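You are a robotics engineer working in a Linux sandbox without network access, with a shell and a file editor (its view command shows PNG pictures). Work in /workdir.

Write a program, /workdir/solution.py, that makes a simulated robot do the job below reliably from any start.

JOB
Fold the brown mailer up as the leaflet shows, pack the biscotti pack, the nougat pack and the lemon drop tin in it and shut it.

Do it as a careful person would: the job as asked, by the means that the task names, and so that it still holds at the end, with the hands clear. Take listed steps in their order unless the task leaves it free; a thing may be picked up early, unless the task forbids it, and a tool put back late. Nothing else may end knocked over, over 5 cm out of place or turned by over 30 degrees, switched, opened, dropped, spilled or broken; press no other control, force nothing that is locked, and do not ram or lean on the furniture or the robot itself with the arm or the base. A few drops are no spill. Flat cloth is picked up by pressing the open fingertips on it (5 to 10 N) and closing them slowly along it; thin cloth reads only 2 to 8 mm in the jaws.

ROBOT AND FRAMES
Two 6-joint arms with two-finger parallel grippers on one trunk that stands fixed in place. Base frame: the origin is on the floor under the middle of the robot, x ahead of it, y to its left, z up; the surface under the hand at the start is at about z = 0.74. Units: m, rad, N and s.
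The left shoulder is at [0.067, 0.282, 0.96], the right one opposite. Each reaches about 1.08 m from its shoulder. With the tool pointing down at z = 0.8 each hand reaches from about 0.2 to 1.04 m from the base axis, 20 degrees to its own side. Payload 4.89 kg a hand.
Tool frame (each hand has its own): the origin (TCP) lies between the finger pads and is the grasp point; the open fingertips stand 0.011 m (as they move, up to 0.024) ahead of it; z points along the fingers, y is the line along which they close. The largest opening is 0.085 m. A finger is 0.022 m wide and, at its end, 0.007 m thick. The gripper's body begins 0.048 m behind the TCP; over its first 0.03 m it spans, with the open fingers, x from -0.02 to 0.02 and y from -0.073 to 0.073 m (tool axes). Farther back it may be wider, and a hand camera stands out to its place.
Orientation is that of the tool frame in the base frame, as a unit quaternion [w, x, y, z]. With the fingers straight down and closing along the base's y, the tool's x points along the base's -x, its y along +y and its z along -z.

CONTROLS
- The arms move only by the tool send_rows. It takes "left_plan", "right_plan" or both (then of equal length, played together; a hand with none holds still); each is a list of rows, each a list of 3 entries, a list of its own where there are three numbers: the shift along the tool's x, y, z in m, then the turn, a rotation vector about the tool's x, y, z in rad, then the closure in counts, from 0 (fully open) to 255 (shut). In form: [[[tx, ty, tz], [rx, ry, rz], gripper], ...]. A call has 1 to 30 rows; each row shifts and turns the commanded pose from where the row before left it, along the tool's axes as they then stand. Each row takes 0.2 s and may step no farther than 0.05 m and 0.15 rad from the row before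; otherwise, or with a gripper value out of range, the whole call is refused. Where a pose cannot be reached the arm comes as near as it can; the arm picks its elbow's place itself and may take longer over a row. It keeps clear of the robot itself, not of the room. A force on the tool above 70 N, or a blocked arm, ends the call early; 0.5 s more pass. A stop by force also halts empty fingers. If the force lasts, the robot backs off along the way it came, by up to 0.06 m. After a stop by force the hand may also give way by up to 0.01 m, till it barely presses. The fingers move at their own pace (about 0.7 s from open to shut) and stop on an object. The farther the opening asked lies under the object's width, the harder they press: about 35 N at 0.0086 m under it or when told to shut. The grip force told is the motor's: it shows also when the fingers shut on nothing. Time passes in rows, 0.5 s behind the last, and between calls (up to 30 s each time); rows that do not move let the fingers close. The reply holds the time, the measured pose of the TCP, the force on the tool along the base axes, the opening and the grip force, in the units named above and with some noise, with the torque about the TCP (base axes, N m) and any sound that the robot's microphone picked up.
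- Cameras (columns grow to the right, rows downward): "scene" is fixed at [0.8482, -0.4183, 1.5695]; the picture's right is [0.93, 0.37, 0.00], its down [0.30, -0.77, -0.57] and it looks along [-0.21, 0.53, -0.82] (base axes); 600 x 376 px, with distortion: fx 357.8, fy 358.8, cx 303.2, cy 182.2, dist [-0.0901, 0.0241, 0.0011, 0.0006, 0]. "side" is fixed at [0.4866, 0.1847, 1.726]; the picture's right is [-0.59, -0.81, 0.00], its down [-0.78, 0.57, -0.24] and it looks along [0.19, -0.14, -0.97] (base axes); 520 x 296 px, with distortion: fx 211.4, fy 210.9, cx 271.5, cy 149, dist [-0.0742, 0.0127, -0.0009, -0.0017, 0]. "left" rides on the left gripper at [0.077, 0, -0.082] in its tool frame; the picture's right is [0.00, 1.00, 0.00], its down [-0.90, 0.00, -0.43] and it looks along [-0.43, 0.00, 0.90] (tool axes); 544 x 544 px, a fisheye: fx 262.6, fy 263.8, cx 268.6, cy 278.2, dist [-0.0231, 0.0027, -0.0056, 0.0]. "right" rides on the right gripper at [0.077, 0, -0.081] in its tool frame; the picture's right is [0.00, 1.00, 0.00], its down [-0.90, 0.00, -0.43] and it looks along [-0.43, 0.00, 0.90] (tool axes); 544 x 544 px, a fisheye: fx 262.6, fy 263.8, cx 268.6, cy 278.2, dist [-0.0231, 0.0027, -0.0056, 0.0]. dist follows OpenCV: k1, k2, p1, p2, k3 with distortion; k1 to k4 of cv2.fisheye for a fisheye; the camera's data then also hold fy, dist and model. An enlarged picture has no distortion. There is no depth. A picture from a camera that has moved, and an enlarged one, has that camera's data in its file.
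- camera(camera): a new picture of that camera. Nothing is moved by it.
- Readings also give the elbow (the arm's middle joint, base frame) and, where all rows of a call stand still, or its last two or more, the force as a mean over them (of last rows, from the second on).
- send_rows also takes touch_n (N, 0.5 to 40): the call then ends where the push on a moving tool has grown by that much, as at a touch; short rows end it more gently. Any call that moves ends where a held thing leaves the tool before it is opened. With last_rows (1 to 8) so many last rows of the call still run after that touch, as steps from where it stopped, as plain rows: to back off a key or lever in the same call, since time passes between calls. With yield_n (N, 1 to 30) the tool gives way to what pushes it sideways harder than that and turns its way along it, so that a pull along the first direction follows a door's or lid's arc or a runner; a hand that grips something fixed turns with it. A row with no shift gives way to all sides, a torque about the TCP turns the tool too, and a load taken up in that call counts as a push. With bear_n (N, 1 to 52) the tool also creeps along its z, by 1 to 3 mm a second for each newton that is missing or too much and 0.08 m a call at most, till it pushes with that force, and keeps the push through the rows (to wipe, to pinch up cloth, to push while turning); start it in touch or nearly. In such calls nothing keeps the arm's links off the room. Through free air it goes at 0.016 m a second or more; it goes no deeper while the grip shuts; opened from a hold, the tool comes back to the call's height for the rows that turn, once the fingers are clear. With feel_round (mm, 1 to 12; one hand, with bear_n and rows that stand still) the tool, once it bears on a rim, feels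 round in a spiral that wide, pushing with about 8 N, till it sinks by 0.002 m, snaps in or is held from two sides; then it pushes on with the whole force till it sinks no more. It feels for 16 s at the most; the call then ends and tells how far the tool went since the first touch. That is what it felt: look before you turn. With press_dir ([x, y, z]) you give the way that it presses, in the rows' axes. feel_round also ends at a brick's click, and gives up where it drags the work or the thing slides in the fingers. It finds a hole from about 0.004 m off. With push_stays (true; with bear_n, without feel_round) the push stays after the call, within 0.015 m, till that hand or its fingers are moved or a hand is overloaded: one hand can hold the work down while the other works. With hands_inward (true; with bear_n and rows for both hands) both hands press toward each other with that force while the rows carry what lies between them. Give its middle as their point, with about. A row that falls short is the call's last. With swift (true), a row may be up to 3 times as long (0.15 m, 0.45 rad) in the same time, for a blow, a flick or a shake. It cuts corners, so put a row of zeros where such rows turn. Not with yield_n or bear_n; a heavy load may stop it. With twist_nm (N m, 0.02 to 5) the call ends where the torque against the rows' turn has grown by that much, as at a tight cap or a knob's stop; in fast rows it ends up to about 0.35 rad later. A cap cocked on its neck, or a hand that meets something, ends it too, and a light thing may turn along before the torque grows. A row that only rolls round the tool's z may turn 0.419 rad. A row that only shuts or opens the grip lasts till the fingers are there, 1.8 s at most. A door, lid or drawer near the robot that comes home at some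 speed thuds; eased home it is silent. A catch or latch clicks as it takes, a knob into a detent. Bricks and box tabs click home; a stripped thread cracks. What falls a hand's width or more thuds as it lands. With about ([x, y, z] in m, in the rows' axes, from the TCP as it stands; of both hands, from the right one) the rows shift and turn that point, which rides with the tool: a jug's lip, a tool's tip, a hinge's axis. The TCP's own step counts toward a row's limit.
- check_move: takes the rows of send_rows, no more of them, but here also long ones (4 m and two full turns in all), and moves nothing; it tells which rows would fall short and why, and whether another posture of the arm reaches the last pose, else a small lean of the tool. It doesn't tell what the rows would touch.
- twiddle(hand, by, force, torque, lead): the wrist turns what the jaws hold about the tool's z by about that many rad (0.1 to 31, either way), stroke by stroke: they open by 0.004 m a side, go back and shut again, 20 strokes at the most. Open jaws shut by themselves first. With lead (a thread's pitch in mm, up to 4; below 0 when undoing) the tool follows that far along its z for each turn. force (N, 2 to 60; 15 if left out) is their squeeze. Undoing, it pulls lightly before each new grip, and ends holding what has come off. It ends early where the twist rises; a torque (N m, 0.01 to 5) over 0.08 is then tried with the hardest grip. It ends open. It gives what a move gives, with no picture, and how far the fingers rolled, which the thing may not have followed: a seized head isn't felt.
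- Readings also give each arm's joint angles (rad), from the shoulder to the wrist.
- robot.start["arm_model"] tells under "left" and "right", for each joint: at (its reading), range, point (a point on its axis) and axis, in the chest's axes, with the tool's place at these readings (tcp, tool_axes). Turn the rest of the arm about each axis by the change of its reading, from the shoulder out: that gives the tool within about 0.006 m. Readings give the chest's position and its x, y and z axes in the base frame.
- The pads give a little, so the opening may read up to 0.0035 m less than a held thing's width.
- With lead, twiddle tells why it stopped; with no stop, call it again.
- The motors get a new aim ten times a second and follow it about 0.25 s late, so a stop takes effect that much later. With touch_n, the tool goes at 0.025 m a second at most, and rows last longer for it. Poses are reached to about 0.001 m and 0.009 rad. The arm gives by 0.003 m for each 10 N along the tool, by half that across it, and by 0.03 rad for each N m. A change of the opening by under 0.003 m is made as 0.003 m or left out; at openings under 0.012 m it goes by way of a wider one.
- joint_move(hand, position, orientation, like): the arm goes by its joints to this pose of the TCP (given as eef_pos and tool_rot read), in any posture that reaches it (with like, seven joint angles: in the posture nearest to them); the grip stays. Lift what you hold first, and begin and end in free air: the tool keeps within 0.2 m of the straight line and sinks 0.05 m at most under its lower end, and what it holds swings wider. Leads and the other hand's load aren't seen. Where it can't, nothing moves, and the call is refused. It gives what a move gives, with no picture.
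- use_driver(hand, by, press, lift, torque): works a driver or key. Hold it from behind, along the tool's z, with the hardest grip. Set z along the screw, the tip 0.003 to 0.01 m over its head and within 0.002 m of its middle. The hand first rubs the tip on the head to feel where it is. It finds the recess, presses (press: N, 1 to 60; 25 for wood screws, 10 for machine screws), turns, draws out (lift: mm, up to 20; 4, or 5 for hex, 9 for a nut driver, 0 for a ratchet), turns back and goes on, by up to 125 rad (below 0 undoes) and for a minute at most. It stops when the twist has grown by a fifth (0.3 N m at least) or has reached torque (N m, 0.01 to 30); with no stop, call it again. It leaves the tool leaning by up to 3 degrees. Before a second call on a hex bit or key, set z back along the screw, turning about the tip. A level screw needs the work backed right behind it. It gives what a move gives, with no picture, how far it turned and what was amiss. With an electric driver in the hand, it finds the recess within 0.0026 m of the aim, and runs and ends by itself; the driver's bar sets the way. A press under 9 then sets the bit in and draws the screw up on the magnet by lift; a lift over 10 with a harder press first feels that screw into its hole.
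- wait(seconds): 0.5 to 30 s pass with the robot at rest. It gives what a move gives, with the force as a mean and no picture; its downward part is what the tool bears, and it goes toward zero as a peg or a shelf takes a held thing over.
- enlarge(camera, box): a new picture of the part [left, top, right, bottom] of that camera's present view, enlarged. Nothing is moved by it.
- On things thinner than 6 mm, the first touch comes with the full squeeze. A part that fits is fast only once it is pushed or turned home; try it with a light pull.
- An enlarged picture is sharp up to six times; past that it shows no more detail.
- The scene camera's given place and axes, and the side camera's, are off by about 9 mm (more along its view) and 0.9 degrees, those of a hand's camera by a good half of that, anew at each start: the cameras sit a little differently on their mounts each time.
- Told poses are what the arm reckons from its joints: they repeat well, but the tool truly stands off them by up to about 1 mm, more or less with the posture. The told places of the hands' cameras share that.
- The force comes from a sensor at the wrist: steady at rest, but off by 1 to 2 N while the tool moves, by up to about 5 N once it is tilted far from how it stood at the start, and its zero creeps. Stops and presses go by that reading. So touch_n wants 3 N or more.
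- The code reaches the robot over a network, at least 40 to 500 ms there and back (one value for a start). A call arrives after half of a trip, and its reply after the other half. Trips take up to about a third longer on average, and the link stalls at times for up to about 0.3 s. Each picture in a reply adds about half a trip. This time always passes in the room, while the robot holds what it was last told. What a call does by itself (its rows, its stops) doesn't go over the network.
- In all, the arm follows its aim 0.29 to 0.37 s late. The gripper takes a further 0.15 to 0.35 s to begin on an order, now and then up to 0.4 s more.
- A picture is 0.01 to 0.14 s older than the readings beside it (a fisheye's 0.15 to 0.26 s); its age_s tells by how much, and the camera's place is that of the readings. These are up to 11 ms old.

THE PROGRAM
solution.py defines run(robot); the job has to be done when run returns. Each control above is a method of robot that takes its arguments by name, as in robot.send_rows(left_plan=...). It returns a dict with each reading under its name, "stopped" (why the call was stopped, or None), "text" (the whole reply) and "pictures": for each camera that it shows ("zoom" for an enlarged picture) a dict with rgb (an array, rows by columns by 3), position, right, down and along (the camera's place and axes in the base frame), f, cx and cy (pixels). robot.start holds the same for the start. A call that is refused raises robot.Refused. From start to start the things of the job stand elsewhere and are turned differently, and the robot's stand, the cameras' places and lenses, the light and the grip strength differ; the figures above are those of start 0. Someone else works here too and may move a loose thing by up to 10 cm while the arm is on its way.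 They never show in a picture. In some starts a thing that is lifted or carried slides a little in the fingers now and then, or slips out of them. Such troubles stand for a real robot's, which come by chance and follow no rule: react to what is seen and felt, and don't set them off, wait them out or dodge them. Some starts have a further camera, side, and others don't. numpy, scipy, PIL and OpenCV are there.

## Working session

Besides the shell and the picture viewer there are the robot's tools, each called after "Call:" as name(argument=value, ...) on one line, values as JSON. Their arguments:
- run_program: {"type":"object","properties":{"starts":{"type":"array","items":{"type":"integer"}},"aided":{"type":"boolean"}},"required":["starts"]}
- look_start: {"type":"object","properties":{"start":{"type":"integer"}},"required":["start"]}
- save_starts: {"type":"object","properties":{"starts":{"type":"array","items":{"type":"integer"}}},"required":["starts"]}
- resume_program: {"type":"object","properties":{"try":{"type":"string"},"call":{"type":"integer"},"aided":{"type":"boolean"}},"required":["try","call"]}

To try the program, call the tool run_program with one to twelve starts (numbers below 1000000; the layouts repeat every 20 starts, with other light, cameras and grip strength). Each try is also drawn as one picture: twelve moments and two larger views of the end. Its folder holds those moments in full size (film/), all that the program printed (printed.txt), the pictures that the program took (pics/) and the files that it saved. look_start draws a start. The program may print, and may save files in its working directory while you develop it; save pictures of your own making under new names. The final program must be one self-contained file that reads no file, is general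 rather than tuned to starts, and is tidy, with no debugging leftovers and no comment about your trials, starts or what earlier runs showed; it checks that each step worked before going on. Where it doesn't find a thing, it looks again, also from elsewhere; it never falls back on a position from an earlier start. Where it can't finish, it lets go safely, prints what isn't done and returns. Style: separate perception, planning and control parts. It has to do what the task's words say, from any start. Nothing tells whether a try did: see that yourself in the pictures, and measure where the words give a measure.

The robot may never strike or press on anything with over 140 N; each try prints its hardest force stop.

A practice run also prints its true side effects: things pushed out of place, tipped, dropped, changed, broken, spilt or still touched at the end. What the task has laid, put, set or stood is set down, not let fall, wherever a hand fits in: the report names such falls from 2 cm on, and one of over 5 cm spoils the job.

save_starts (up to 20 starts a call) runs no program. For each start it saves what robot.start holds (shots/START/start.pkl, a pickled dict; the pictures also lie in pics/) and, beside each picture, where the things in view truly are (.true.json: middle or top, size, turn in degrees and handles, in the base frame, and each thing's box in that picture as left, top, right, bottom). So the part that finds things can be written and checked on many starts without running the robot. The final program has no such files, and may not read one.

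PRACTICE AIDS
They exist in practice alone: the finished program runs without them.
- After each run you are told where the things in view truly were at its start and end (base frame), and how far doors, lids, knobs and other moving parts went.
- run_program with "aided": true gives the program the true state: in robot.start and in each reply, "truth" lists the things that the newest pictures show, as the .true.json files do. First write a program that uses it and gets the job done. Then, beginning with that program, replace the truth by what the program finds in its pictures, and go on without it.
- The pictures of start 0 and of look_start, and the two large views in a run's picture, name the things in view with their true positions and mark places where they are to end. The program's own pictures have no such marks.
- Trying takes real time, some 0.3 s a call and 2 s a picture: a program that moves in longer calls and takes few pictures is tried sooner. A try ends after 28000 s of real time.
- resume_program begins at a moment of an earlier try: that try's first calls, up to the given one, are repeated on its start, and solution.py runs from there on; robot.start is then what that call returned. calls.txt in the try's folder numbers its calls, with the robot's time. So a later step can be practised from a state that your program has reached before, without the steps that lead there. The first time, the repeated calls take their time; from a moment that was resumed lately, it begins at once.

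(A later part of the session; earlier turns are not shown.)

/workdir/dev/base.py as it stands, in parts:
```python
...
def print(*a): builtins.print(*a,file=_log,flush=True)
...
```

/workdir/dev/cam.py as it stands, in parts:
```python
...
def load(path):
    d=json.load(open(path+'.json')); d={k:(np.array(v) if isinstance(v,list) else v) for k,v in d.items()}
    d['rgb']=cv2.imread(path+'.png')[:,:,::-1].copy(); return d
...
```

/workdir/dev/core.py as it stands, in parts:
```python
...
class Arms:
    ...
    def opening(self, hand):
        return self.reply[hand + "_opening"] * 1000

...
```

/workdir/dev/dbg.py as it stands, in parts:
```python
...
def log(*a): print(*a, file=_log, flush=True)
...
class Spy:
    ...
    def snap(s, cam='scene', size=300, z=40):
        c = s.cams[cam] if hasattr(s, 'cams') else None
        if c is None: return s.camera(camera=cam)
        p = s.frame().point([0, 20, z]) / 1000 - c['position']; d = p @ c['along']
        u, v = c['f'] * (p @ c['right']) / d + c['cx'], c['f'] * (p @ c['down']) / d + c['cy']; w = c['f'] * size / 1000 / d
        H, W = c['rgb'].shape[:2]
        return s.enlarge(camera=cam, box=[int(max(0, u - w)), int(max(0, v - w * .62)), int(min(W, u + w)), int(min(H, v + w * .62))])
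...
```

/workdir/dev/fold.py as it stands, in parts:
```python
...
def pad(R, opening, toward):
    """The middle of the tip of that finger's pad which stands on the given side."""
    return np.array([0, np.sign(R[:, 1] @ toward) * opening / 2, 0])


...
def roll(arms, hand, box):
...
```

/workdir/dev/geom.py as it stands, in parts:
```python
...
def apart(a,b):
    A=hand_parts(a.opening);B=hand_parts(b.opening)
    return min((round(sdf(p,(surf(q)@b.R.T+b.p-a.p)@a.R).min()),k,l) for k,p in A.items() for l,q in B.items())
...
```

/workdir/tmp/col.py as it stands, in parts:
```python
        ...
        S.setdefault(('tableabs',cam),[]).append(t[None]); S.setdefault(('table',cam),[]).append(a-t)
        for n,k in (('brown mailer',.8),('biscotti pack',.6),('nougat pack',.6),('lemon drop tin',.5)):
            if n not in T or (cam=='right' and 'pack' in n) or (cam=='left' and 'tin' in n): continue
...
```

View /workdir/tmp/a.png

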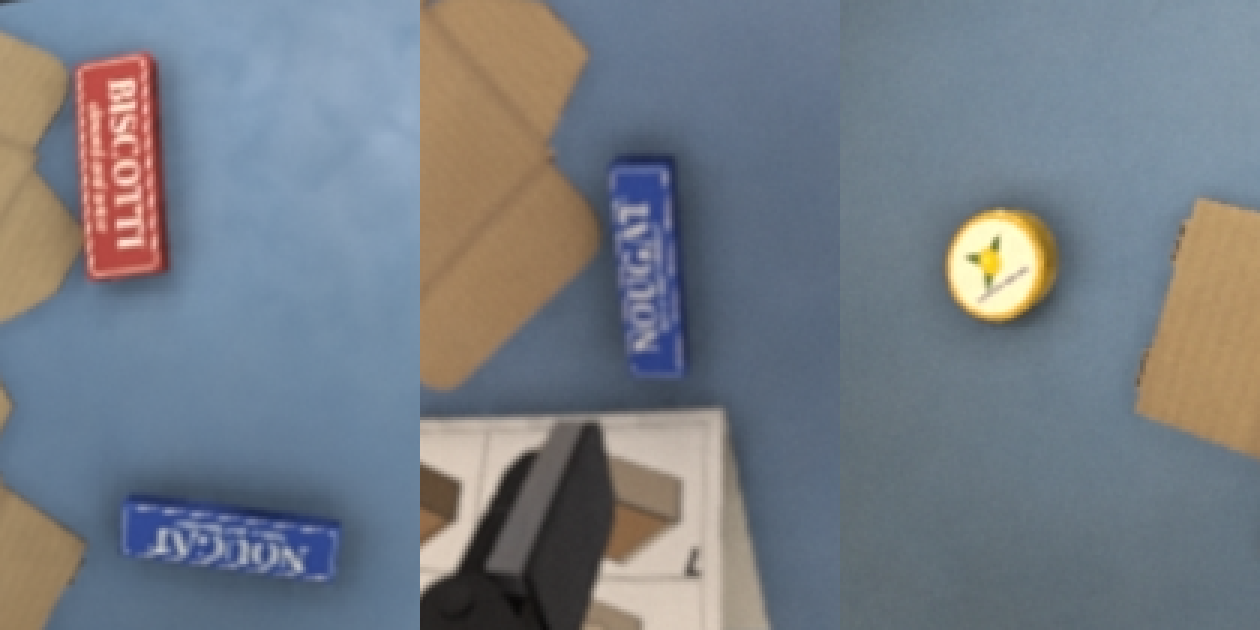

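```bash
mkdir -p /workdir/src; cd /workdir/src
cat > a_basics.py <<'E'
"""Folds the brown mailer, packs two packs and a tin in it and shuts it.

Lengths are in millimetres and angles in degrees. The mailer's frame has its origin under the middle
of the base, x along the length (to the robot's right at the workplace) and y toward the lid.
"""
import itertools

import cv2
import numpy as np
from scipy.ndimage import map_coordinates
from scipy.spatial.transform import Rotation

# ======================================================================================================
# Geometry
# ======================================================================================================

X, Y, Z = np.eye(3)
LEFT, RIGHT = "left", "right"
HANDS = (LEFT, RIGHT)
SIDE = {LEFT: -1.0, RIGHT: 1.0}
OPEN, SHUT = 85.0, 0.0


class Trouble(Exception):
    """A step did not work out."""


def require(condition, what):
    if not condition:
        raise Trouble(what)


def unit(v):
    v = np.asarray(v, float)
    return v / np.linalg.norm(v, axis=-1, keepdims=True)


def sin(deg):
    return np.sin(np.radians(deg))


def cos(deg):
    return np.cos(np.radians(deg))


def tan(deg):
    return np.tan(np.radians(deg))


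def heading(v):
    return np.degrees(np.arctan2(v[1], v[0]))


def turn(axis, deg):
    x, y, z = unit(axis)
    cross = np.array([[0, -z, y], [z, 0, -x], [-y, x, 0]])
    return np.eye(3) + sin(deg) * cross + (1 - cos(deg)) * cross @ cross


def wrap(deg, period=360.0):
    return (deg + period / 2) % period - period / 2


def steps(a, b, size):
    """Values from just after a up to b, at most `size` apart."""
    return np.linspace(a, b, max(1, int(np.ceil(abs(b - a) / size))) + 1)[1:]


def other(hand):
    return RIGHT if hand == LEFT else LEFT


def axes(fingers, camera):
    """Tool axes with z along `fingers` and x, the camera's side, nearest to `camera`."""
    z = unit(fingers)
    x = unit(np.asarray(camera, float) - z * np.dot(camera, z))
    return np.column_stack([x, np.cross(z, x), z])


def leaning(toward, deg):
    """The direction of fingers that point down while the hand leans toward a side."""
    return -cos(deg) * Z - sin(deg) * unit(toward)


def tip_ahead(opening):
    """How far the fingertips stand ahead of the TCP at this opening."""
    return 11.0 + 0.935 * (np.sqrt(57.1 ** 2 - (opening / 2 - 4.9) ** 2) - 43.0)


class Pose:
    """The TCP's place, the tool's axes and the jaws' opening, in the base frame."""

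    def __init__(self, p, R, opening):
        self.p, self.R, self.opening = np.array(p, float), np.array(R, float), float(opening)

    def shifted(self, by):
        return Pose(self.p + by, self.R, self.opening)

    def backed(self, by):
        return self.shifted(-by * self.R[:, 2])

    def opened(self, opening):
        return Pose(self.p, self.R, opening)

    def tip(self):
        return self.p + self.R[:, 2] * tip_ahead(self.opening)


class Frame:
    """An upright frame."""

    def __init__(self, origin, yaw):
        self.origin, self.yaw, self.R = np.array(origin, float), float(yaw), turn(Z, yaw)

    def point(self, p):
        return self.origin + np.asarray(p, float) @ self.R.T

    def local(self, p):
        return (np.asarray(p, float) - self.origin) @ self.R

    def pose(self, at, R, opening=SHUT, finger=(0, 0, 0)):
        """The pose that puts a spot of the hand (tool axes, from between the fingertips) at a place."""
        R = self.R @ R
        return Pose(self.point(at) - R @ (np.array(finger, float) + tip_ahead(opening) * Z), R, opening)

    def near(self, frame, distance, deg, period=360.0):
        return (np.linalg.norm((self.origin - frame.origin)[:2]) <= distance
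                and abs(wrap(self.yaw - frame.yaw, period)) <= deg)
E
cat > b_things.py <<'E'


# ======================================================================================================
# The things of the job
# ======================================================================================================

CARD, WALL, HALF_X, HALF_Y, LID_LENGTH = 2.8, 57.7, 98.2, 54.0, 104.7


class Shape:
    """Convex panels of one thickness, hinged to each other.

    Each panel is (name, parent, a point of its hinge, its direction from there, outline), all lying flat.
    A state is a dict with x, y, z, yaw and the fold angles under the panels' names.
    """

    def __init__(self, name, colour, thickness, panels):
        self.name, self.colour, self.thickness, self.panels = name, colour, thickness, panels
        self.outlines = [np.array(panel[4], float) for panel in panels]
        self.length, self.width = np.ptp(np.vstack(self.outlines), axis=0)
        rims, normals, owners = [], [], []
        for k, outline in enumerate(self.outlines):
            for a, b in zip(outline, np.roll(outline, -1, axis=0)):
                normal = unit([b[1] - a[1], a[0] - b[0]])
                normal *= np.sign(normal @ (a - outline.mean(axis=0)))
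                count = max(1, int(np.linalg.norm(b - a) / 5))
                rims += [[*(a + (b - a) * (i + 0.5) / count), 0] for i in range(count)]
                normals += [[*normal, 0]] * count
                owners += [k] * count
        self.rim, self.normal, self.owner = np.array(rims), np.array(normals), np.array(owners)

    def placing(self, state):
        """Each panel's turn and shift from the flat drawing to the base frame."""
        placed = {None: (turn(Z, state["yaw"]), np.array([state["x"], state["y"], state["z"]]))}
        for name, parent, hinge, out, _ in self.panels:
            R, shift = placed[parent]
            if parent:
                fold, pivot = turn([out[1], -out[0], 0], state.get(name, 0.0)), np.array([*hinge, self.thickness / 2])
                R, shift = R @ fold, shift + R @ (pivot - fold @ pivot)
            placed[name] = R, shift
        return [np.array(part) for part in zip(*(placed[panel[0]] for panel in self.panels))]

    def place(self, state, points, owners):
        turns, shifts = self.placing(state)
        return np.einsum("nij,nj->ni", turns[owners], points) + shifts[owners]


def mailer_panels():
    def panel(name, parent, hinge, out, outline):
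        across = np.abs(out[::-1])
        return name, parent, hinge, out, [np.add(hinge, np.multiply(out, u) + across * v) for u, v in outline]

    def mirrored(half):
        return half + [(u, -v) for u, v in half[::-1]]

    wall = mirrored([(0, 94.8), (WALL, 94.8)])
    lid_y = HALF_Y + WALL
    panels = [panel("base", None, (0, -HALF_Y), (0, 1), mirrored([(0, HALF_X), (2 * HALF_Y, HALF_X)])),
              panel("front", "base", (0, -HALF_Y), (0, -1), wall),
              panel("back", "base", (0, HALF_Y), (0, 1), wall),
              panel("lid", "back", (0, lid_y), (0, 1), mirrored([(0, 86.9), (LID_LENGTH, 86.9)])),
              panel("tuck", "lid", (0, lid_y + LID_LENGTH), (0, 1), mirrored([(0, 82), (33, 82), (46, 76), (51, 62)]))]
    ear = [(0, 3), (0, 56), (26, 54), (50, 40), (50, 5)]
    wing = [(0, 2), (15, 7), (33, 23), (49, 48), (49, 80), (0, 98)]
    for hand, s in SIDE.items():
        panels += [
            panel(hand + " front ear", "front", (s * 94.8, -HALF_Y), (s, 0), [(u, -v) for u, v in ear]),
            panel(hand + " back ear", "back", (s * 94.8, HALF_Y), (s, 0), ear),
            panel(hand + " wing", "lid", (s * 86.9, lid_y), (s, 0), wing),
            panel(hand + " outer", "base", (s * HALF_X, 0), (s, 0), mirrored([(0, 52.6), (58, 52.6)])),
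            panel(hand + " top", hand + " outer", (s * (HALF_X + 58), 0), (s, 0), mirrored([(0, 52), (7, 52)])),
            panel(hand + " inner", hand + " top", (s * (HALF_X + 65), 0), (s, 0), mirrored([(0, 50), (56.3, 48)]))]
    return panels


def pack_shape(name, colour, length, width, height):
    outline = np.array([(1, 1), (-1, 1), (-1, -1), (1, -1)]) * [length / 2, width / 2]
    return Shape(name, colour, height, [("body", None, None, None, outline)])


MAILER = Shape("mailer", "brown", CARD, mailer_panels())
BISCOTTI = pack_shape("biscotti pack", "red", 115, 38, 22)
NOUGAT = pack_shape("nougat pack", "blue", 115, 30, 18)
TIN = Shape("lemon drop tin", "yellow", 21, [("body", None, None, None,
                                              [(23 * cos(a), 23 * sin(a)) for a in range(0, 360, 10)])])
GOODS = (BISCOTTI, NOUGAT, TIN)


def frame_of(state):
    return Frame([state["x"], state["y"], state["z"]], state["yaw"])


def state_of(frame):
    return dict(zip("xyz", frame.origin), yaw=frame.yaw)
E
cat > c_perception.py <<'E'


# ======================================================================================================
# Perception
# ======================================================================================================

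CELL = 4.0
GRID_LOW, GRID_SIZE = np.array([120.0, -900.0]), (280, 450)


def grid_points(z):
    cells = np.stack(np.indices(GRID_SIZE), axis=-1) * CELL + GRID_LOW
    return np.dstack([cells, np.full(GRID_SIZE, z)])


def sample(image, pixels, order=1):
    return map_coordinates(image, [pixels[..., 1], pixels[..., 0]], order=order, output=float)


class View:
    """One picture, its camera model and the colour classes of its pixels.

    `mount` is the camera's correction: a shift and a turn in its own axes, shared by all of its pictures.
    """

    def __init__(self, picture, mount):
        self.lens, self.mount = picture, mount
        self.position = np.array(picture["position"]) * 1000
        self.axes = np.column_stack([picture[k] for k in ("right", "down", "along")])
        red, green, blue = cv2.split(cv2.GaussianBlur(picture["rgb"].astype(np.float32), (0, 0), 0.8) + 4)
        warm, leafy, light = np.log(red / blue), np.log(green / np.sqrt(red * blue)), np.log(red + green + blue)
        top = (warm < -0.1) & (light > 4.7)
        base = [np.median(f[top]) if top.sum() > 300 else usual for f, usual in ((warm, -0.27), (leafy, 0), (light, 5.9))]
        warm, leafy, light = warm - base[0], leafy - base[1], light - base[2]
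        self.table = (warm > -0.3) & (warm < 0.19) & (np.abs(leafy) < 0.045) & (light > -1.0)
        self.colours = {"brown": (warm > 0.58) & (warm < 1.5) & (leafy > -0.04) & (leafy < 0.22) & (light > -1.5),
                        "red": (warm > 0.5) & (leafy < -0.08),
                        "blue": (warm < 0.05) & (leafy < -0.06),
                        "yellow": (warm > 0.42) & (leafy > 0.17) | (warm > 0.42) & (warm < 0.68) & (light > 0.25)}
        self.contrasts = dict.fromkeys(self.colours, red - np.exp(base[0]) * blue)
        self.contrasts["blue"] = np.exp(base[1] + base[0] / 2) * blue - green

    def project(self, points):
        """Pixels of base-frame points; what the camera cannot see comes to lie far outside the picture."""
        lens = self.lens
        tilt = Rotation.from_rotvec(np.radians(self.mount[3:])).as_matrix()
        x, y, z = np.moveaxis(((points - self.position) @ self.axes - self.mount[:3]) @ tilt, -1, 0)
        r = np.hypot(x, y) + 1e-9
        angle = np.minimum(np.arctan2(r, z), 1.3)
        if lens.get("model") == "fisheye":
            k = lens["dist"]
            stretch = angle * np.polyval([k[3], k[2], k[1], k[0], 1], angle ** 2) / r
            u, v = x * stretch, y * stretch
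        else:
            u, v = x * np.tan(angle) / r, y * np.tan(angle) / r
            k1, k2, p1, p2, k3 = lens.get("dist") if lens.get("dist") is not None else np.zeros(5)
            r2 = u * u + v * v
            gain = np.polyval([k3, k2, k1, 1], np.minimum(r2, 2.0))
            u, v = u * gain + 2 * p1 * u * v + p2 * (r2 + 2 * u * u), v * gain + p1 * (r2 + 2 * v * v) + 2 * p2 * u * v
        return np.stack([lens["f"] * u + lens["cx"], (lens.get("fy") or lens["f"]) * v + lens["cy"]], axis=-1)

    def scale(self, points):
        """Pixels per millimetre at these points."""
        return self.lens["f"] / np.linalg.norm(points - self.position, axis=-1)

    def cover(self, shape, state):
        """The pixels that a shape would cover."""
        mask = np.zeros(self.table.shape, np.uint8)
        for k, (R, shift) in enumerate(zip(*shape.placing(state))):
            flat = np.vstack([np.pad(shape.outlines[k], ((0, 0), (0, 1))), shape.rim[shape.owner == k][::4]])
            pixels = self.project(np.vstack([flat, flat + shape.thickness * Z]) @ R.T + shift)
            cv2.fillConvexPoly(mask, cv2.convexHull(np.round(pixels * 8).astype(np.int32)), 1, shift=3)
        return mask

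    def edges(self, shape, state, reach):
        """Pairs points of a shape's silhouette with the nearest edges between its colour and the table's."""
        along = np.cross(Z, shape.normal)
        low, high, ahead, out = (self.project(shape.place(state, shape.rim + d, shape.owner)) for d in
                                 (0, shape.thickness * Z, along, shape.normal))
        normal = unit((ahead - low)[:, ::-1] * [1, -1] + 1e-9)
        normal *= np.where(np.sum((out - low) * normal, axis=1) < 0, -1, 1)[:, None]
        upper = np.sum((high - low) * normal, axis=1) > 0
        points = shape.rim + np.outer(upper, shape.thickness * Z)
        pixels = np.where(upper[:, None], high, low)
        scale = self.scale(shape.place(state, points, shape.owner))
        keep = (sample(self.cover(shape, state), pixels + 2.5 * normal, 0) == 0) & \
               (np.linalg.norm(ahead - low, axis=1) > 0.3 * scale)
        points, owners, pixels, normal, scale = (a[keep] for a in (points, shape.owner, pixels, normal, scale))
        span = np.clip(reach * scale, 2, 60)
        offsets = np.arange(-np.ceil(span.max(initial=2)) - 3, np.ceil(span.max(initial=2)) + 3.1, 0.5)
        line = pixels[:, None] + offsets[:, None] * normal[:, None]
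        level = sample(self.contrasts[shape.colour], line)
        fall = np.roll(level, 2, axis=1) - np.roll(level, -2, axis=1)
        before, after = np.roll(fall, 1, axis=1), np.roll(fall, -1, axis=1)
        found = (fall > 4) & (fall >= before) & (fall > after) & (np.abs(offsets) <= span[:, None]) & \
                (np.roll(sample(self.colours[shape.colour], line, 0), 4, axis=1) > 0) & \
                (np.roll(sample(self.table, line, 0), -6, axis=1) > 0)
        rows = np.flatnonzero(found.any(axis=1))
        best = np.argmin(np.where(found, np.abs(offsets), np.inf), axis=1)[rows]
        a, b, c = before[rows, best], fall[rows, best], after[rows, best]
        seen = pixels[rows] + (offsets[best] + 0.25 * (a - c) / (a - 2 * b + c))[:, None] * normal[rows]
        return points[rows], owners[rows], seen, normal[rows], scale[rows]

    def shares(self, shape, state):
        """The areas (mm2) of its own colour and of bare table inside a shape's silhouette."""
        mask = self.cover(shape, state) > 0
        area = self.scale(frame_of(state).origin) ** -2
        return area * np.array([np.count_nonzero(mask & self.colours[shape.colour]), np.count_nonzero(mask & self.table)])


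def agreement(shape, state, views):
    own, bare = sum(view.shares(shape, state) for view in views)
    return own - bare


def climb(shape, state, views, sizes, rounds=3):
    """Shifts the named values of a state by ever smaller steps for as long as it covers the thing better."""
    best = agreement(shape, state, views)
    for level in range(rounds):
        improved = True
        while improved:
            improved = False
            for (name, size), sign in itertools.product(sizes.items(), (1, -1)):
                trial = {**state, name: state.get(name, 0.0) + sign * size / 2 ** level}
                score = agreement(shape, trial, views)
                if score > best + 2:
                    state, best, improved = trial, score, True
    return state


def fit(shape, state, views, spread, reaches=(12, 8, 5, 3, 3), mounts=()):
    """Fits a shape's silhouette to the pictures.

    `spread` names the free values with their uncertainty; `mounts` are camera corrections that are adjusted
    along, in place. Returns the state, the uncertainty left in each free value and the share of edges that fit.
    """
    names = list(spread)
    sigma = np.array([*spread.values(), *[6, 6, 6, 0.6, 0.6, 0.6] * len(mounts)], float)
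    prior = np.array([state.get(name, 0.0) for name in names] + [0.0] * 6 * len(mounts))
    values = np.concatenate([prior[:len(names)], *mounts])

    def adopt(values):
        for k, mount in enumerate(mounts):
            mount[:] = values[len(names) + 6 * k:][:6]
        return {**state, **dict(zip(names, values))}

    def misses(values):
        now = adopt(values)
        return np.concatenate([np.sum((view.project(shape.place(now, points, owners)) - seen) * normal, axis=1) / scale
                               for view, (points, owners, seen, normal, scale) in zip(views, pairs)])

    for reach in reaches:
        pairs = [view.edges(shape, adopt(values), reach) for view in views]
        noise = np.concatenate([0.6 + 0.6 / pair[4] for pair in pairs])
        miss = misses(values)
        slope = np.column_stack([(misses(values + 0.01 * d) - miss) / 0.01 for d in np.eye(len(values))])
        change = np.zeros(len(values))
        for _ in range(6):
            weight = noise ** -2 / (1 + ((miss + slope @ change) / (0.3 * reach * noise)) ** 2)
            information = slope.T @ (slope * weight[:, None]) + np.diag(sigma ** -2)
            change = np.linalg.solve(information, (prior - values) / sigma ** 2 - slope.T @ (weight * miss))
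        values = values + change
    doubt = np.sqrt(np.diag(np.linalg.inv(information)))
    return adopt(values), dict(zip(names, doubt)), np.count_nonzero(np.abs(miss + slope @ change) < noise) / max(len(miss), 20)


def from_above(views, z, mask_of):
    """How many of the views show a colour class at each cell of the table's grid, taken at height z."""
    points = grid_points(z)
    return sum(sample(mask_of(view), view.project(points), 0) for view in views).astype(np.float32)


def table_top(views, z):
    """The cells seen as bare table, and the whole top around them."""
    bare = cv2.morphologyEx(np.uint8(from_above(views, z, lambda v: v.table) > 0), cv2.MORPH_OPEN, np.ones((5, 5)))
    count, labels, stats, _ = cv2.connectedComponentsWithStats(bare)
    require(count > 1, "the table is not in sight")
    areas = stats[1:, cv2.CC_STAT_AREA]
    bare = np.isin(labels, 1 + np.flatnonzero(areas > 0.25 * areas.max()))
    top = np.zeros(GRID_SIZE, np.uint8)
    cv2.fillConvexPoly(top, cv2.convexHull(cv2.findNonZero(np.uint8(bare))), 1)
    return bare, top > 0


def footprint(shape, state, size=GRID_SIZE, low=GRID_LOW):
    mask = np.zeros(size, np.uint8)
    frame = frame_of(state)
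    for outline in shape.outlines:
        cells = (frame.point(np.pad(outline, ((0, 0), (0, 1))))[:, :2] - low) / CELL
        cv2.fillConvexPoly(mask, np.round(cells[:, ::-1] * 8).astype(np.int32), 1, shift=3)
    return mask


def grown(mask, by):
    return cv2.distanceTransform(np.uint8(mask == 0), cv2.DIST_L2, 5) * CELL <= by


def search(shape, views, z, region):
    """The place and turn at which a flat-lying shape best explains the views, within a region of the grid."""
    own = from_above(views, z + shape.thickness, lambda v: v.colours[shape.colour])
    bare = from_above(views, z + shape.thickness, lambda v: v.table)
    evidence = np.float32((own - bare) / np.maximum(own + bare, 1) * region)
    half = int(np.linalg.norm(shape.rim, axis=1).max() / CELL) + 6
    best = (-np.inf, None)
    for yaw in {MAILER: range(-180, 180, 4), TIN: [0]}.get(shape, range(-90, 90, 6)):
        inside = footprint(shape, dict(x=0, y=0, z=0, yaw=yaw), (2 * half + 1,) * 2, -half * CELL)
        around = grown(inside, 14) & ~grown(inside, 5)
        score = cv2.filter2D(evidence, -1, np.float32(inside / inside.sum() - 0.4 * around / around.sum()),
                             borderType=cv2.BORDER_CONSTANT)
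        cell = np.unravel_index(np.argmax(score), GRID_SIZE)
        if score[cell] > best[0]:
            best = score[cell], dict(zip("xy", GRID_LOW + CELL * np.array(cell)), z=z, yaw=float(yaw))
    return best
E
cd ..; cat > dev/offline.py <<'E'
"""offline helpers (dev only)"""
import json,glob,pickle,time,sys
for _f in sorted(glob.glob('/workdir/src/[a-d]_*.py')): exec(open(_f).read())
np.set_printoptions(precision=1,suppress=True,linewidth=200)
def pic(path):
    d=json.load(open(path+'.json')); d['rgb']=cv2.imread(path+'.png')[:,:,::-1].copy(); return d
def truth0(s):
    T={}
    for f in glob.glob(f'/workdir/shots/{s%20}/pics/*.true.json'):
        for t in json.load(open(f))['things']: T[t['name'].replace('brown mailer','mailer')]=t
    return T
def err(st,t,per=360): return np.array([st['x']-t['centre'][0]*1000,st['y']-t['centre'][1]*1000,wrap(st['yaw']-t['yaw'],per)])
def draw(v,items,reach=4,zoom=1):
    im=cv2.resize(v.lens['rgb'][:,:,::-1],None,fx=zoom,fy=zoom,interpolation=cv2.INTER_CUBIC); P=lambda p:tuple(np.round(((p+.5)*zoom-.5)*8).astype(int).tolist())
    for sh,st in items:
        m=cv2.resize(v.cover(sh,st),None,fx=zoom,fy=zoom,interpolation=cv2.INTER_NEAREST); cv2.drawContours(im,cv2.findContours(m,cv2.RETR_LIST,cv2.CHAIN_APPROX_NONE)[0],-1,(0,255,0),1)
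        for p in v.edges(sh,st,reach)[2]: cv2.circle(im,P(p),8,(0,0,255),-1,shift=3)
    return im
E
cat > tmp/t1.py <<'E'
exec(open('/workdir/dev/offline.py').read())
for s in range(20):
    T=truth0(s); t0=time.time(); M={c:np.zeros(6) for c in HANDS}
    V=[View(pic(f'shots/{s}/pics/000_{c}'),M[c]) for c in HANDS]
    bare,top=table_top(V,740); out=f'{s:2d} edge {GRID_LOW[0]+CELL*np.flatnonzero(top[:,225]).min():.0f}'
    sc,st=search(MAILER,V,740,grown(top,60)); e0=err(st,T['mailer'])
    st,d,q=fit(MAILER,st,V,dict(x=20,y=20,yaw=5),(20,14,9,6,4,3,3),list(M.values())); out+=f' M {sc:.2f} {e0} {err(st,T["mailer"])} q{q:.2f}'
    for g in GOODS:
        sc,st=search(g,V,740,top); st,d,q=fit(g,st,V,dict(x=10,y=10,yaw=10 if g is not TIN else .01)); out+=f' | {sc:.2f} {err(st,T[g.name],180 if g is not TIN else 1e-3)} q{q:.2f}'
    print(out,f'{time.time()-t0:.1f}s')
E
python3 tmp/t1.py
```

```text
 0 edge 420 M 1.27 [9. 0. 0.] [ 4.1  0.2 -0.1] q0.97 | 1.16 [ 3.5  0.5 -0.1] q0.89 | 1.28 [ 3.6 -0.5  0.3] q0.85 | 1.08 [ 4.9 -0.5  0. ] q0.85 1.4s
 1 edge 408 M 1.27 [ 3. -7.  0.] [ 0.6 -3.   0. ] q0.97 | 1.24 [-0.4 -1.1 -0.2] q0.90 | 1.12 [-1.2 -0.6  0.7] q0.77 | 1.07 [ 2.3 -4.3  0. ] q0.60 1.3s
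 2 edge 356 M 1.29 [-2. -2.  1.] [-3.  -0.1 -0.5] q0.95 | 1.26 [-3.3 -0.  -0.3] q0.73 | 1.11 [-3.9  0.5 -0. ] q0.57 | 1.11 [-3.4 -0.   0. ] q0.90 1.3s
 3 edge 356 M 1.32 [-3. -5.  1.] [-3.9 -1.6 -0.3] q0.97 | 1.19 [-3.  -1.1 -0.3] q0.81 | 1.12 [-3.7 -1.3 -0.7] q0.78 | 0.97 [-3.7 -2.9  0. ] q0.84 1.4s
 4 edge 364 M 1.31 [ 5. -7. -1.] [ 0.1 -4.1  0.2] q0.96 | 1.24 [ 0.7 -5.8  0. ] q0.70 | 1.21 [-0.9 -3.1  0.2] q0.82 | 0.99 [ 1.5 -4.3  0. ] q0.65 1.4s
 5 edge 404 M 1.23 [-5.  1.  1.] [-2.3 -0.2 -0.3] q0.97 | 1.21 [ 0.6 -0.5  0.1] q0.74 | 1.02 [-0.6  0.8 -1. ] q0.76 | 0.98 [205.4 494.7   0. ] q0.40 1.3s
 6 edge 316 M 1.28 [-2.  2.  2.] [ 0.5 -1.6  0.3] q0.98 | 1.25 [ 2.  -1.9  0.5] q1.00 | 1.21 [ 0.9 -3.3 -0.3] q0.75 | 1.07 [ 0.3 -2.9 -0. ] q0.94 1.3s
 7 edge 300 M 1.28 [0. 6. 2.] [-1.9 -2.8  0.2] q0.97 | 1.24 [-1.6 -2.6  0.3] q0.86 | 1.18 [-1.2 -3.2  0.2] q0.89 | 1.12 [-2.1 -3.5  0. ] q0.82 1.3s
 8 edge 464 M 1.29 [ 5. -4. -1.] [ 7.2 -2.4  0. ] q0.98 | 1.22 [ 6.2 -2.2  0.1] q0.81 | 1.12 [ 5.  -1.7 -0.3] q0.71 | 1.07 [ 7.9 -3.5  0. ] q0.83 1.3s
 9 edge 352 M 1.33 [-6. -3.  0.] [-3.6 -2.  -0.3] q0.97 | 1.21 [-0.6 -1.  -1.1] q0.88 | 1.10 [-2.1 -2.3 -0.2] q0.75 | 1.03 [-4.1 -4.2  0. ] q0.85 1.3s
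10 edge 304 M 1.25 [-6.  1. -2.] [-1.3 -2.  -0.7] q0.97 | 1.20 [ 1.6 -3.1 -0.9] q0.65 | 1.14 [ 1.1 -4.2 -0.5] q0.71 | 1.07 [-1.9 -4.1 -0. ] q0.84 1.3s
11 edge 504 M 1.31 [ -4. -11.   1.] [-4.1 -5.1 -0.2] q0.98 | 1.12 [-0.3 -3.3 -0.6] q0.73 | 1.28 [-0.8 -6.6 -1.2] q0.81 | 1.06 [-5.5 -6.5  0. ] q0.89 1.3s
12 edge 512 M 1.23 [-1.  7. -1.] [-2.2  0.  -0. ] q0.95 | 1.23 [-4.7 -0.1 -0.2] q0.73 | 1.15 [-4.1  0.1 -0.3] q0.66 | 1.12 [-2.1  0.6  0. ] q0.82 1.4s
13 edge 460 M 1.26 [-1.  2. -2.] [-1.8  0.4 -0.2] q0.96 | 1.23 [-2.7  0.4  0.2] q0.73 | 1.18 [-0.8  1.9 -0.2] q0.77 | 0.97 [-0.6 -1.5 -0. ] q0.83 1.3s
14 edge 408 M 1.29 [ 1.  1. -2.] [ 1.2  1.2 -0.1] q0.96 | 1.22 [ 2.4  2.1 -0. ] q0.84 | 1.14 [2.  1.3 0.2] q0.84 | 0.96 [ 1.   2.1 -0. ] q0.55 1.3s
15 edge 364 M 1.21 [ 3. -5.  1.] [ 4.2 -1.3  0. ] q0.95 | 1.20 [ 2.  -0.4  0.4] q0.92 | 1.29 [ 3.6 -0.3  0.6] q0.85 | 1.16 [ 4.6 -0.9  0. ] q0.95 1.3s
16 edge 504 M 1.27 [ 0.  3. -2.] [-4.2 -1.6 -0.5] q0.97 | 1.31 [-4.  -1.8  0.1] q0.88 | 1.21 [-5.1 -3.3 -0.5] q0.88 | 1.05 [-3.9 -2.1  0. ] q0.87 1.3s
17 edge 404 M 1.27 [ 0.  2. -2.] [-1.6 -0.3 -0.4] q0.95 | 1.30 [-1.9 -0.7 -0.6] q0.88 | 1.24 [-1.3 -0.7 -0.6] q0.81 | 1.00 [-2.2 -0.6 -0. ] q0.87 1.3s
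18 edge 412 M 1.23 [-3.  4. -2.] [-1.2 -3.5 -0.2] q0.96 | 1.22 [ 0.2 -3.2  0.5] q0.79 | 1.19 [-0.5 -3.2 -0.7] q0.66 | 1.00 [-1.4 -4.7  0. ] q0.89 1.3s
19 edge 464 M 1.28 [ 0. -9.  1.] [ 0.7 -1.  -0.1] q0.97 | 1.25 [ 0.1 -0.1 -0.2] q0.80 | 1.15 [-0.  -1.4 -0. ] q0.76 | 1.14 [-0.3 -0.6  0. ] q0.85 1.3s
```

```bash
cd /workdir; for r in 029 031 040; do echo "--$r"; sed -n '/^def run/,$p' runs/${r}_start18/solution.py; done; grep -A12 "^def roll" runs/040_start18/solution.py;  sed 's/  */ /g; s/\[ /[/g; s/ \]/]/g; s/\. / /g; s/\.\]/]/g' runs/031_start18/log.txt | cut -c1-150 | head -40
```

```text
--029
def run(robot):
    S = spy(robot); A = Arms(S); B = S.frame()
    B = fold_front(A, B, S.frame); F = Frame([575, -60, 740], -90)
    A.go(RIGHT, carried(A.aim[RIGHT], B, F), step=10); B = F
    fold_back(A, B); B = S.frame()
    grip_front(A, LEFT, B, 88); B = S.frame(); show(A, B, 'grip', LEFT)
    push_ear(A, RIGHT, B, BACK, 67); push_ear(A, RIGHT, B, FRONT, 90)
    grip_front(A, RIGHT, B, 90); withdraw(A, LEFT); show(A, B, 'swap', RIGHT)
    push_ear(A, LEFT, B, BACK, 67); push_ear(A, LEFT, B, FRONT, 90)
    grip_lid(A, LEFT, B, 67); withdraw(A, RIGHT);  show(A, B, 'lid', LEFT)
    raise_side(A, RIGHT, B, [0, 0, 46])
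    roll(A, RIGHT, B)
--031
def run(robot):
    S = spy(robot); A = Arms(S); B = S.frame(); A.aim[RIGHT].opening = 0
    front = Crease([25, -HALF_Y, CARD / 2], -Y)
    g = A.aim[RIGHT]; B = Frame(S.frame().point([0, -2, 0]), S.frame().yaw)
    A.go(RIGHT, [swung(B, front, g, d - 135) for d in steps(135, 142, 7)]); S.wait(seconds=10); show(A, B, 'over', RIGHT)
    A.go(RIGHT, [swung(B, front, g, d - 135) for d in steps(142, 90, 7)])
    F = Frame([575, -60, 740], -90)
    A.go(RIGHT, carried(A.aim[RIGHT], B, F), step=10); B = F
    fold_back(A, B); B = S.frame()
    grip_front(A, LEFT, B, 86); B = S.frame(); show(A, B, 'grip', LEFT)
    push_ear(A, RIGHT, B, BACK, 66, wait=8); push_ear(A, RIGHT, B, FRONT, 90, again=True)
    grip_front(A, RIGHT, B, 90); withdraw(A, LEFT); show(A, B, 'swap', RIGHT)
    push_ear(A, LEFT, B, BACK, 62, wait=2); push_ear(A, LEFT, B, FRONT, 90, wait=4)
    grip_lid(A, LEFT, B, 62); withdraw(A, RIGHT);  show(A, B, 'lid', LEFT)
    raise_side(A, RIGHT, B, [0, 0, 46])
    roll(A, RIGHT, B)
--040
def run(robot):
    S = spy(robot); A = Arms(S); B = S.frame(); A.aim[LEFT].opening = 0
    roll(A, RIGHT, B); lock(A, RIGHT, B); B = S.frame()
    raise_side(A, LEFT, B, [0, 0, 46]); B = S.frame(); S.snap()
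    roll(A, LEFT, B); lock(A, LEFT, B); S.snap(); B = S.frame()
    assert S.T['left wall top']['now'] > 80
    if A.aim[RIGHT].opening < 20: withdraw(A, RIGHT, 30, 90); A.shift(RIGHT, 150 * Z)
    grip_top(A, RIGHT, B, 0); show(A, B, 'top', RIGHT)
    A.go(RIGHT, [top_grip(B, RIGHT, d) for d in steps(0, -42, 6)]); S.wait(seconds=4); show(A, B, 'back', RIGHT)
    A.go(RIGHT, [top_grip(B, RIGHT, d) for d in steps(-42, -20, 6)]); withdraw(A, RIGHT, 40, 100); show(A, B, 'lidfree', RIGHT)
    withdraw(A, LEFT, 30, 90); A.shift(LEFT, B.R @ [-100, 0, 120]); S.snap(); show(A, B, 'free', LEFT)
def roll(arms, hand, box):
    at = lambda *a: straddle(box, hand, *a)
    arms.arrive(hand, [at(215, 130, 80, 15, 0), at(215, 68, 80, 15, 0)])
    arms.go(hand, [at(165, 82, 80, 25, 0), at(110, 96, 80, 35, 3)], step=12); show(arms, box, 'up', hand)
    arms.go(hand, [at(92, 95, 80, 45, 3), at(78, 82, 80, 45, 3), at(73, 68, 80, 45, 3)], step=8); show(arms, box, 'A', hand)
    for x, z, w in ((73, 55, 80), (70, 50, 38), (72, 41, 30), (78, 36, 23), (84, 34, 17), (88, 33, 13)):
        arms.go(hand, at(x, z, w, 45, 3), step=3); show(arms, box, f'C{z} {w}', hand)


def fold_front(arms, box, look):
    hold(arms, LEFT, box, (-5, 12), axes(leaning([-1, 0.6, 0], 42), [-1, -1, 0]), 38)
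    front = Crease([25, -HALF_Y, CARD / 2], -Y)
    prise(arms, RIGHT, box, front, WALL, 15, X, (10, 22, 35, 48), 50)
 4 over R[24.3 -23.1 25.4] w4 F[1.5 3.3 7] LF[0.1 -0.3 -0.5] box[-1 3] 0 | f=141 LfE=-9 RfE=-9
 9 under L[-42.1 215.7 37.1] w85 F[-1.5 -1 -0.2] RF[0.5 -0.2 -0.5] box[1 16] -1 tilt20 | f=70
 10 down L[-42.2 215.7 37.2] w85 F[-0.9 -1.1 -0.3] RF[0.1 0.3 -0.2] box[-1 0] 0 tilt3 | f=93
 15 held R[-3.8 0.6 3.9] w0 F[3.9 -4.7 28.8] LF[-0.5 -0.2 -0.1] box[0 0] -1 | b=5 f=83 lid=3
 16 up L[-62.4 12.4 150.1] w85 F[0.9 0.8 0.9] RF[2.5 -2.7 31] box[1 -0] -1 | b=86 f=83 lid=9
 19 pinch L[-52.7 54 140.8] w3 F[-0.2 2.3 -1.9] RF[2.4 -3.1 31] box[1 -0] -1 | b=90 f=83
 23 over L[-53.8 -58.7 89.5] w3 F[-1.2 -2.6 6.2] RF[-0.5 0.1 -0.4] box[1 -4] 0 | b=137 f=83 LbE=-2 lid=7
 26 free L[-104.4 103.3 187.4] w50 F[0.3 -0.4 0.1] RF[-0.4 0.4 -0.4] box[-0 -3] 1 | b=66
 30 grip L[-48.8 -54.8 37.3] w3 F[0.2 -0.8 0.3] RF[-0.5 0.1 -0.4] box[0 0] 0 | b=64 f=90
 32 ear R[74.9 43.7 33.3] w0 F[0.5 -0.6 0.1] LF[-0.7 0 0.4] box[-1 0] 0 | b=58 f=89 RbE=143
 36 ear R[74.1 -28.5 25.9] w0 F[1.1 1.8 -1.2] LF[-0.7 -1.1 0.8] box[-0 -1] 0 | b=55 f=89 RbE=83 RfE=148
 44 swap R[49.5 -54.5 37.6] w3 F[0.4 0.2 -1.1] LF[-0.1 -0.4 -0.2] box[0 0] 0 | b=56 f=90 RbE=83 RfE=78
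 46 ear L[-74.9 45.5 34.6] w0 F[-0.7 -0.6 0.7] RF[0.3 0.4 -0.7] box[1 -0] 0 | b=58 f=90 LbE=145 RbE=83 RfE=78
 50 ear L[-74.7 -29 25.6] w0 F[-1 0.7 0.1] RF[0.6 0.1 -1.1] box[0 0] 0 | b=58 f=90 LbE=80 LfE=150 RbE=83 RfE=78
 58 lid L[-56.8 53.5 143.4] w3 F[0.3 0.1 2.8] RF[-0.2 0.4 -0.6] box[-0 -1] 0 | b=89 f=84 LbE=80 LfE=86 RbE=83 RfE=78
 61 under R[185.6 -0.1 20.2] w40 F[1.4 0.5 -2] LF[-0.9 -0.9 -0.5] box[-1 4] 0 tilt23 | b=66 LbE=80 RbE=83 RfE=78 Rout=3
 62 down R[185.6 -0.1 20.2] w40 F[1.1 0.3 -1.9] LF[-0.9 -0.5 1.5] box[1 -2] 0 | b=88 LbE=80 lid=2 RbE=83 RfE=78 Rin=4 Rout=8 Rtop=4
 65 side50 R[148.9 -0.1 77.2] w3 F[0.5 -0.3 -2.7] LF[-0.5 -0.5 1] box[1 -4] 0 | b=87 LbE=80 lid=3 RbE=84 RfE=80 Rin=9 Rout=52 Rtop=8
 66 side92 R[93.8 -0.4 93] w3 F[3.5 -0.5 -3.7] LF[-3.9 -0.4 3.2] box[-1 -4] 0 | b=87 LbE=80 lid=3 RbE=90 RfE=90 Rin=2 Rout=90 Rtop=4
 69 sidefree R[166.3 -9.2 140.7] w50 F[-0.9 0.2 -1.3] LF[-0.4 -0.4 2] box[1 -4] 0 | b=86 LbE=80 lid=3 RbE=83 RfE=78 Rin=2 Rout=44
 71 up R[150.2 0 95.7] w80 F[0.2 -0.5 -1.3] LF[0.1 -0.3 2.1] box[1 -4] 0 | b=86 LbE=80 lid=3 RbE=89 RfE=89 Rin=5 Rout=89 Rtop=4
 72 A R[112.7 0.1 64.4] w82 F[-0.7 -0.3 2.9] LF[-1.1 -0.4 1.9] box[1 -4] 0 | b=86 LbE=80 lid=3 RbE=90 RfE=91 Rin=42 Rout=90 Rtop=51
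 73 C50 80 R[112.4 0.3 52.7] w82 F[-1 1 3.9] LF[-0.1 -0.5 2.5] box[1 -4] 0 | b=86 f=80 lid=3 RbE=89 RfE=91 Rin=51 Rout=89 Rtop=69
 74 C46 38 R[88.8 -0 45.2] w38 F[-0.8 -0.7 1] LF[1.7 -0.1 2.2] box[1 -4] 0 | b=87 f=80 lid=3 RbE=89 RfE=88 Rin=66 Rout=86 Rtop=64
 75 C36 30 R[87.3 0.1 36.1] w30 F[-0.6 -0.8 2.1] LF[-0.1 -0.5 1.7] box[1 -4] 0 | b=87 f=80 lid=3 RbE=89 RfE=90 Rin=73 Rout=89 Rtop=70
 76 C29 23 R[89.5 0.1 30] w21 F[0.3 -0.6 3.7] LF[-2 -0.3 1.7] box[-0 -4] 0 | b=87 f=80 lid=3 RbE=90 RfE=93 Rin=91 Rout=90 Rtop=69
 STOP 77 stopped in row 2 (right hand): the held thing left the tool; the commanded pose is now the measured one
 77 C25 18 R[92.1 -0.2 25.5] w18 F[-0.2 -0.7 0.2] LF[-0.2 -0.9 0.8] box[1 -4] 0 | b=87 f=80 lid=3 RbE=89 RfE=90 Rin=98 Rout=89 Rtop=69
 STOP 78 stopped in row 2 (right hand): the held thing left the tool; the commanded pose is now the measured one
 78 C22 14 R[94 0.5 23.6] w14 F[-0.5 -1.1 -0.6] LF[-0.8 -0.5 0.7] box[1 -4] 0 | b=87 f=81 lid=3 RbE=89 RfE=90 Rin=104 Rout=89 Rtop=69
 79 C19 10.5 R[95.1 0.5 21.8] w10 F[1.2 0.2 3.8] LF[-1 -0.7 0.7] box[-0 -4] 0 | b=87 f=81 lid=3 RbE=90 RfE=90 Rin=109 Rout=90 Rtop=69
 80 C17 0 R[95.4 0.4 21.1] w9 F[3.3 -1.8 8.4] LF[-1.7 -0.4 0.6] box[-0 -4] 0 | b=87 f=82 lid=3 RbE=90 RfE=90 Rin=111 Rout=90 Rtop=69
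 81 open R[95.3 0.2 21.7] w24 F[-1.7 -0.7 0.3] LF[1.1 -0.7 0.4] box[1 -4] 0 | b=87 f=82 lid=3 RbE=89 RfE=89 Rin=102 Rout=89 Rtop=64
 82 free R[94.7 0.3 117.9] w24 F[-0.9 -1 -1.1] LF[-0 -0.7 0.5] box[1 -5] 0 | b=86 LbE=80 lid=4 RbE=83 RfE=80 Rin=63 Rout=51 Rtop=38
```

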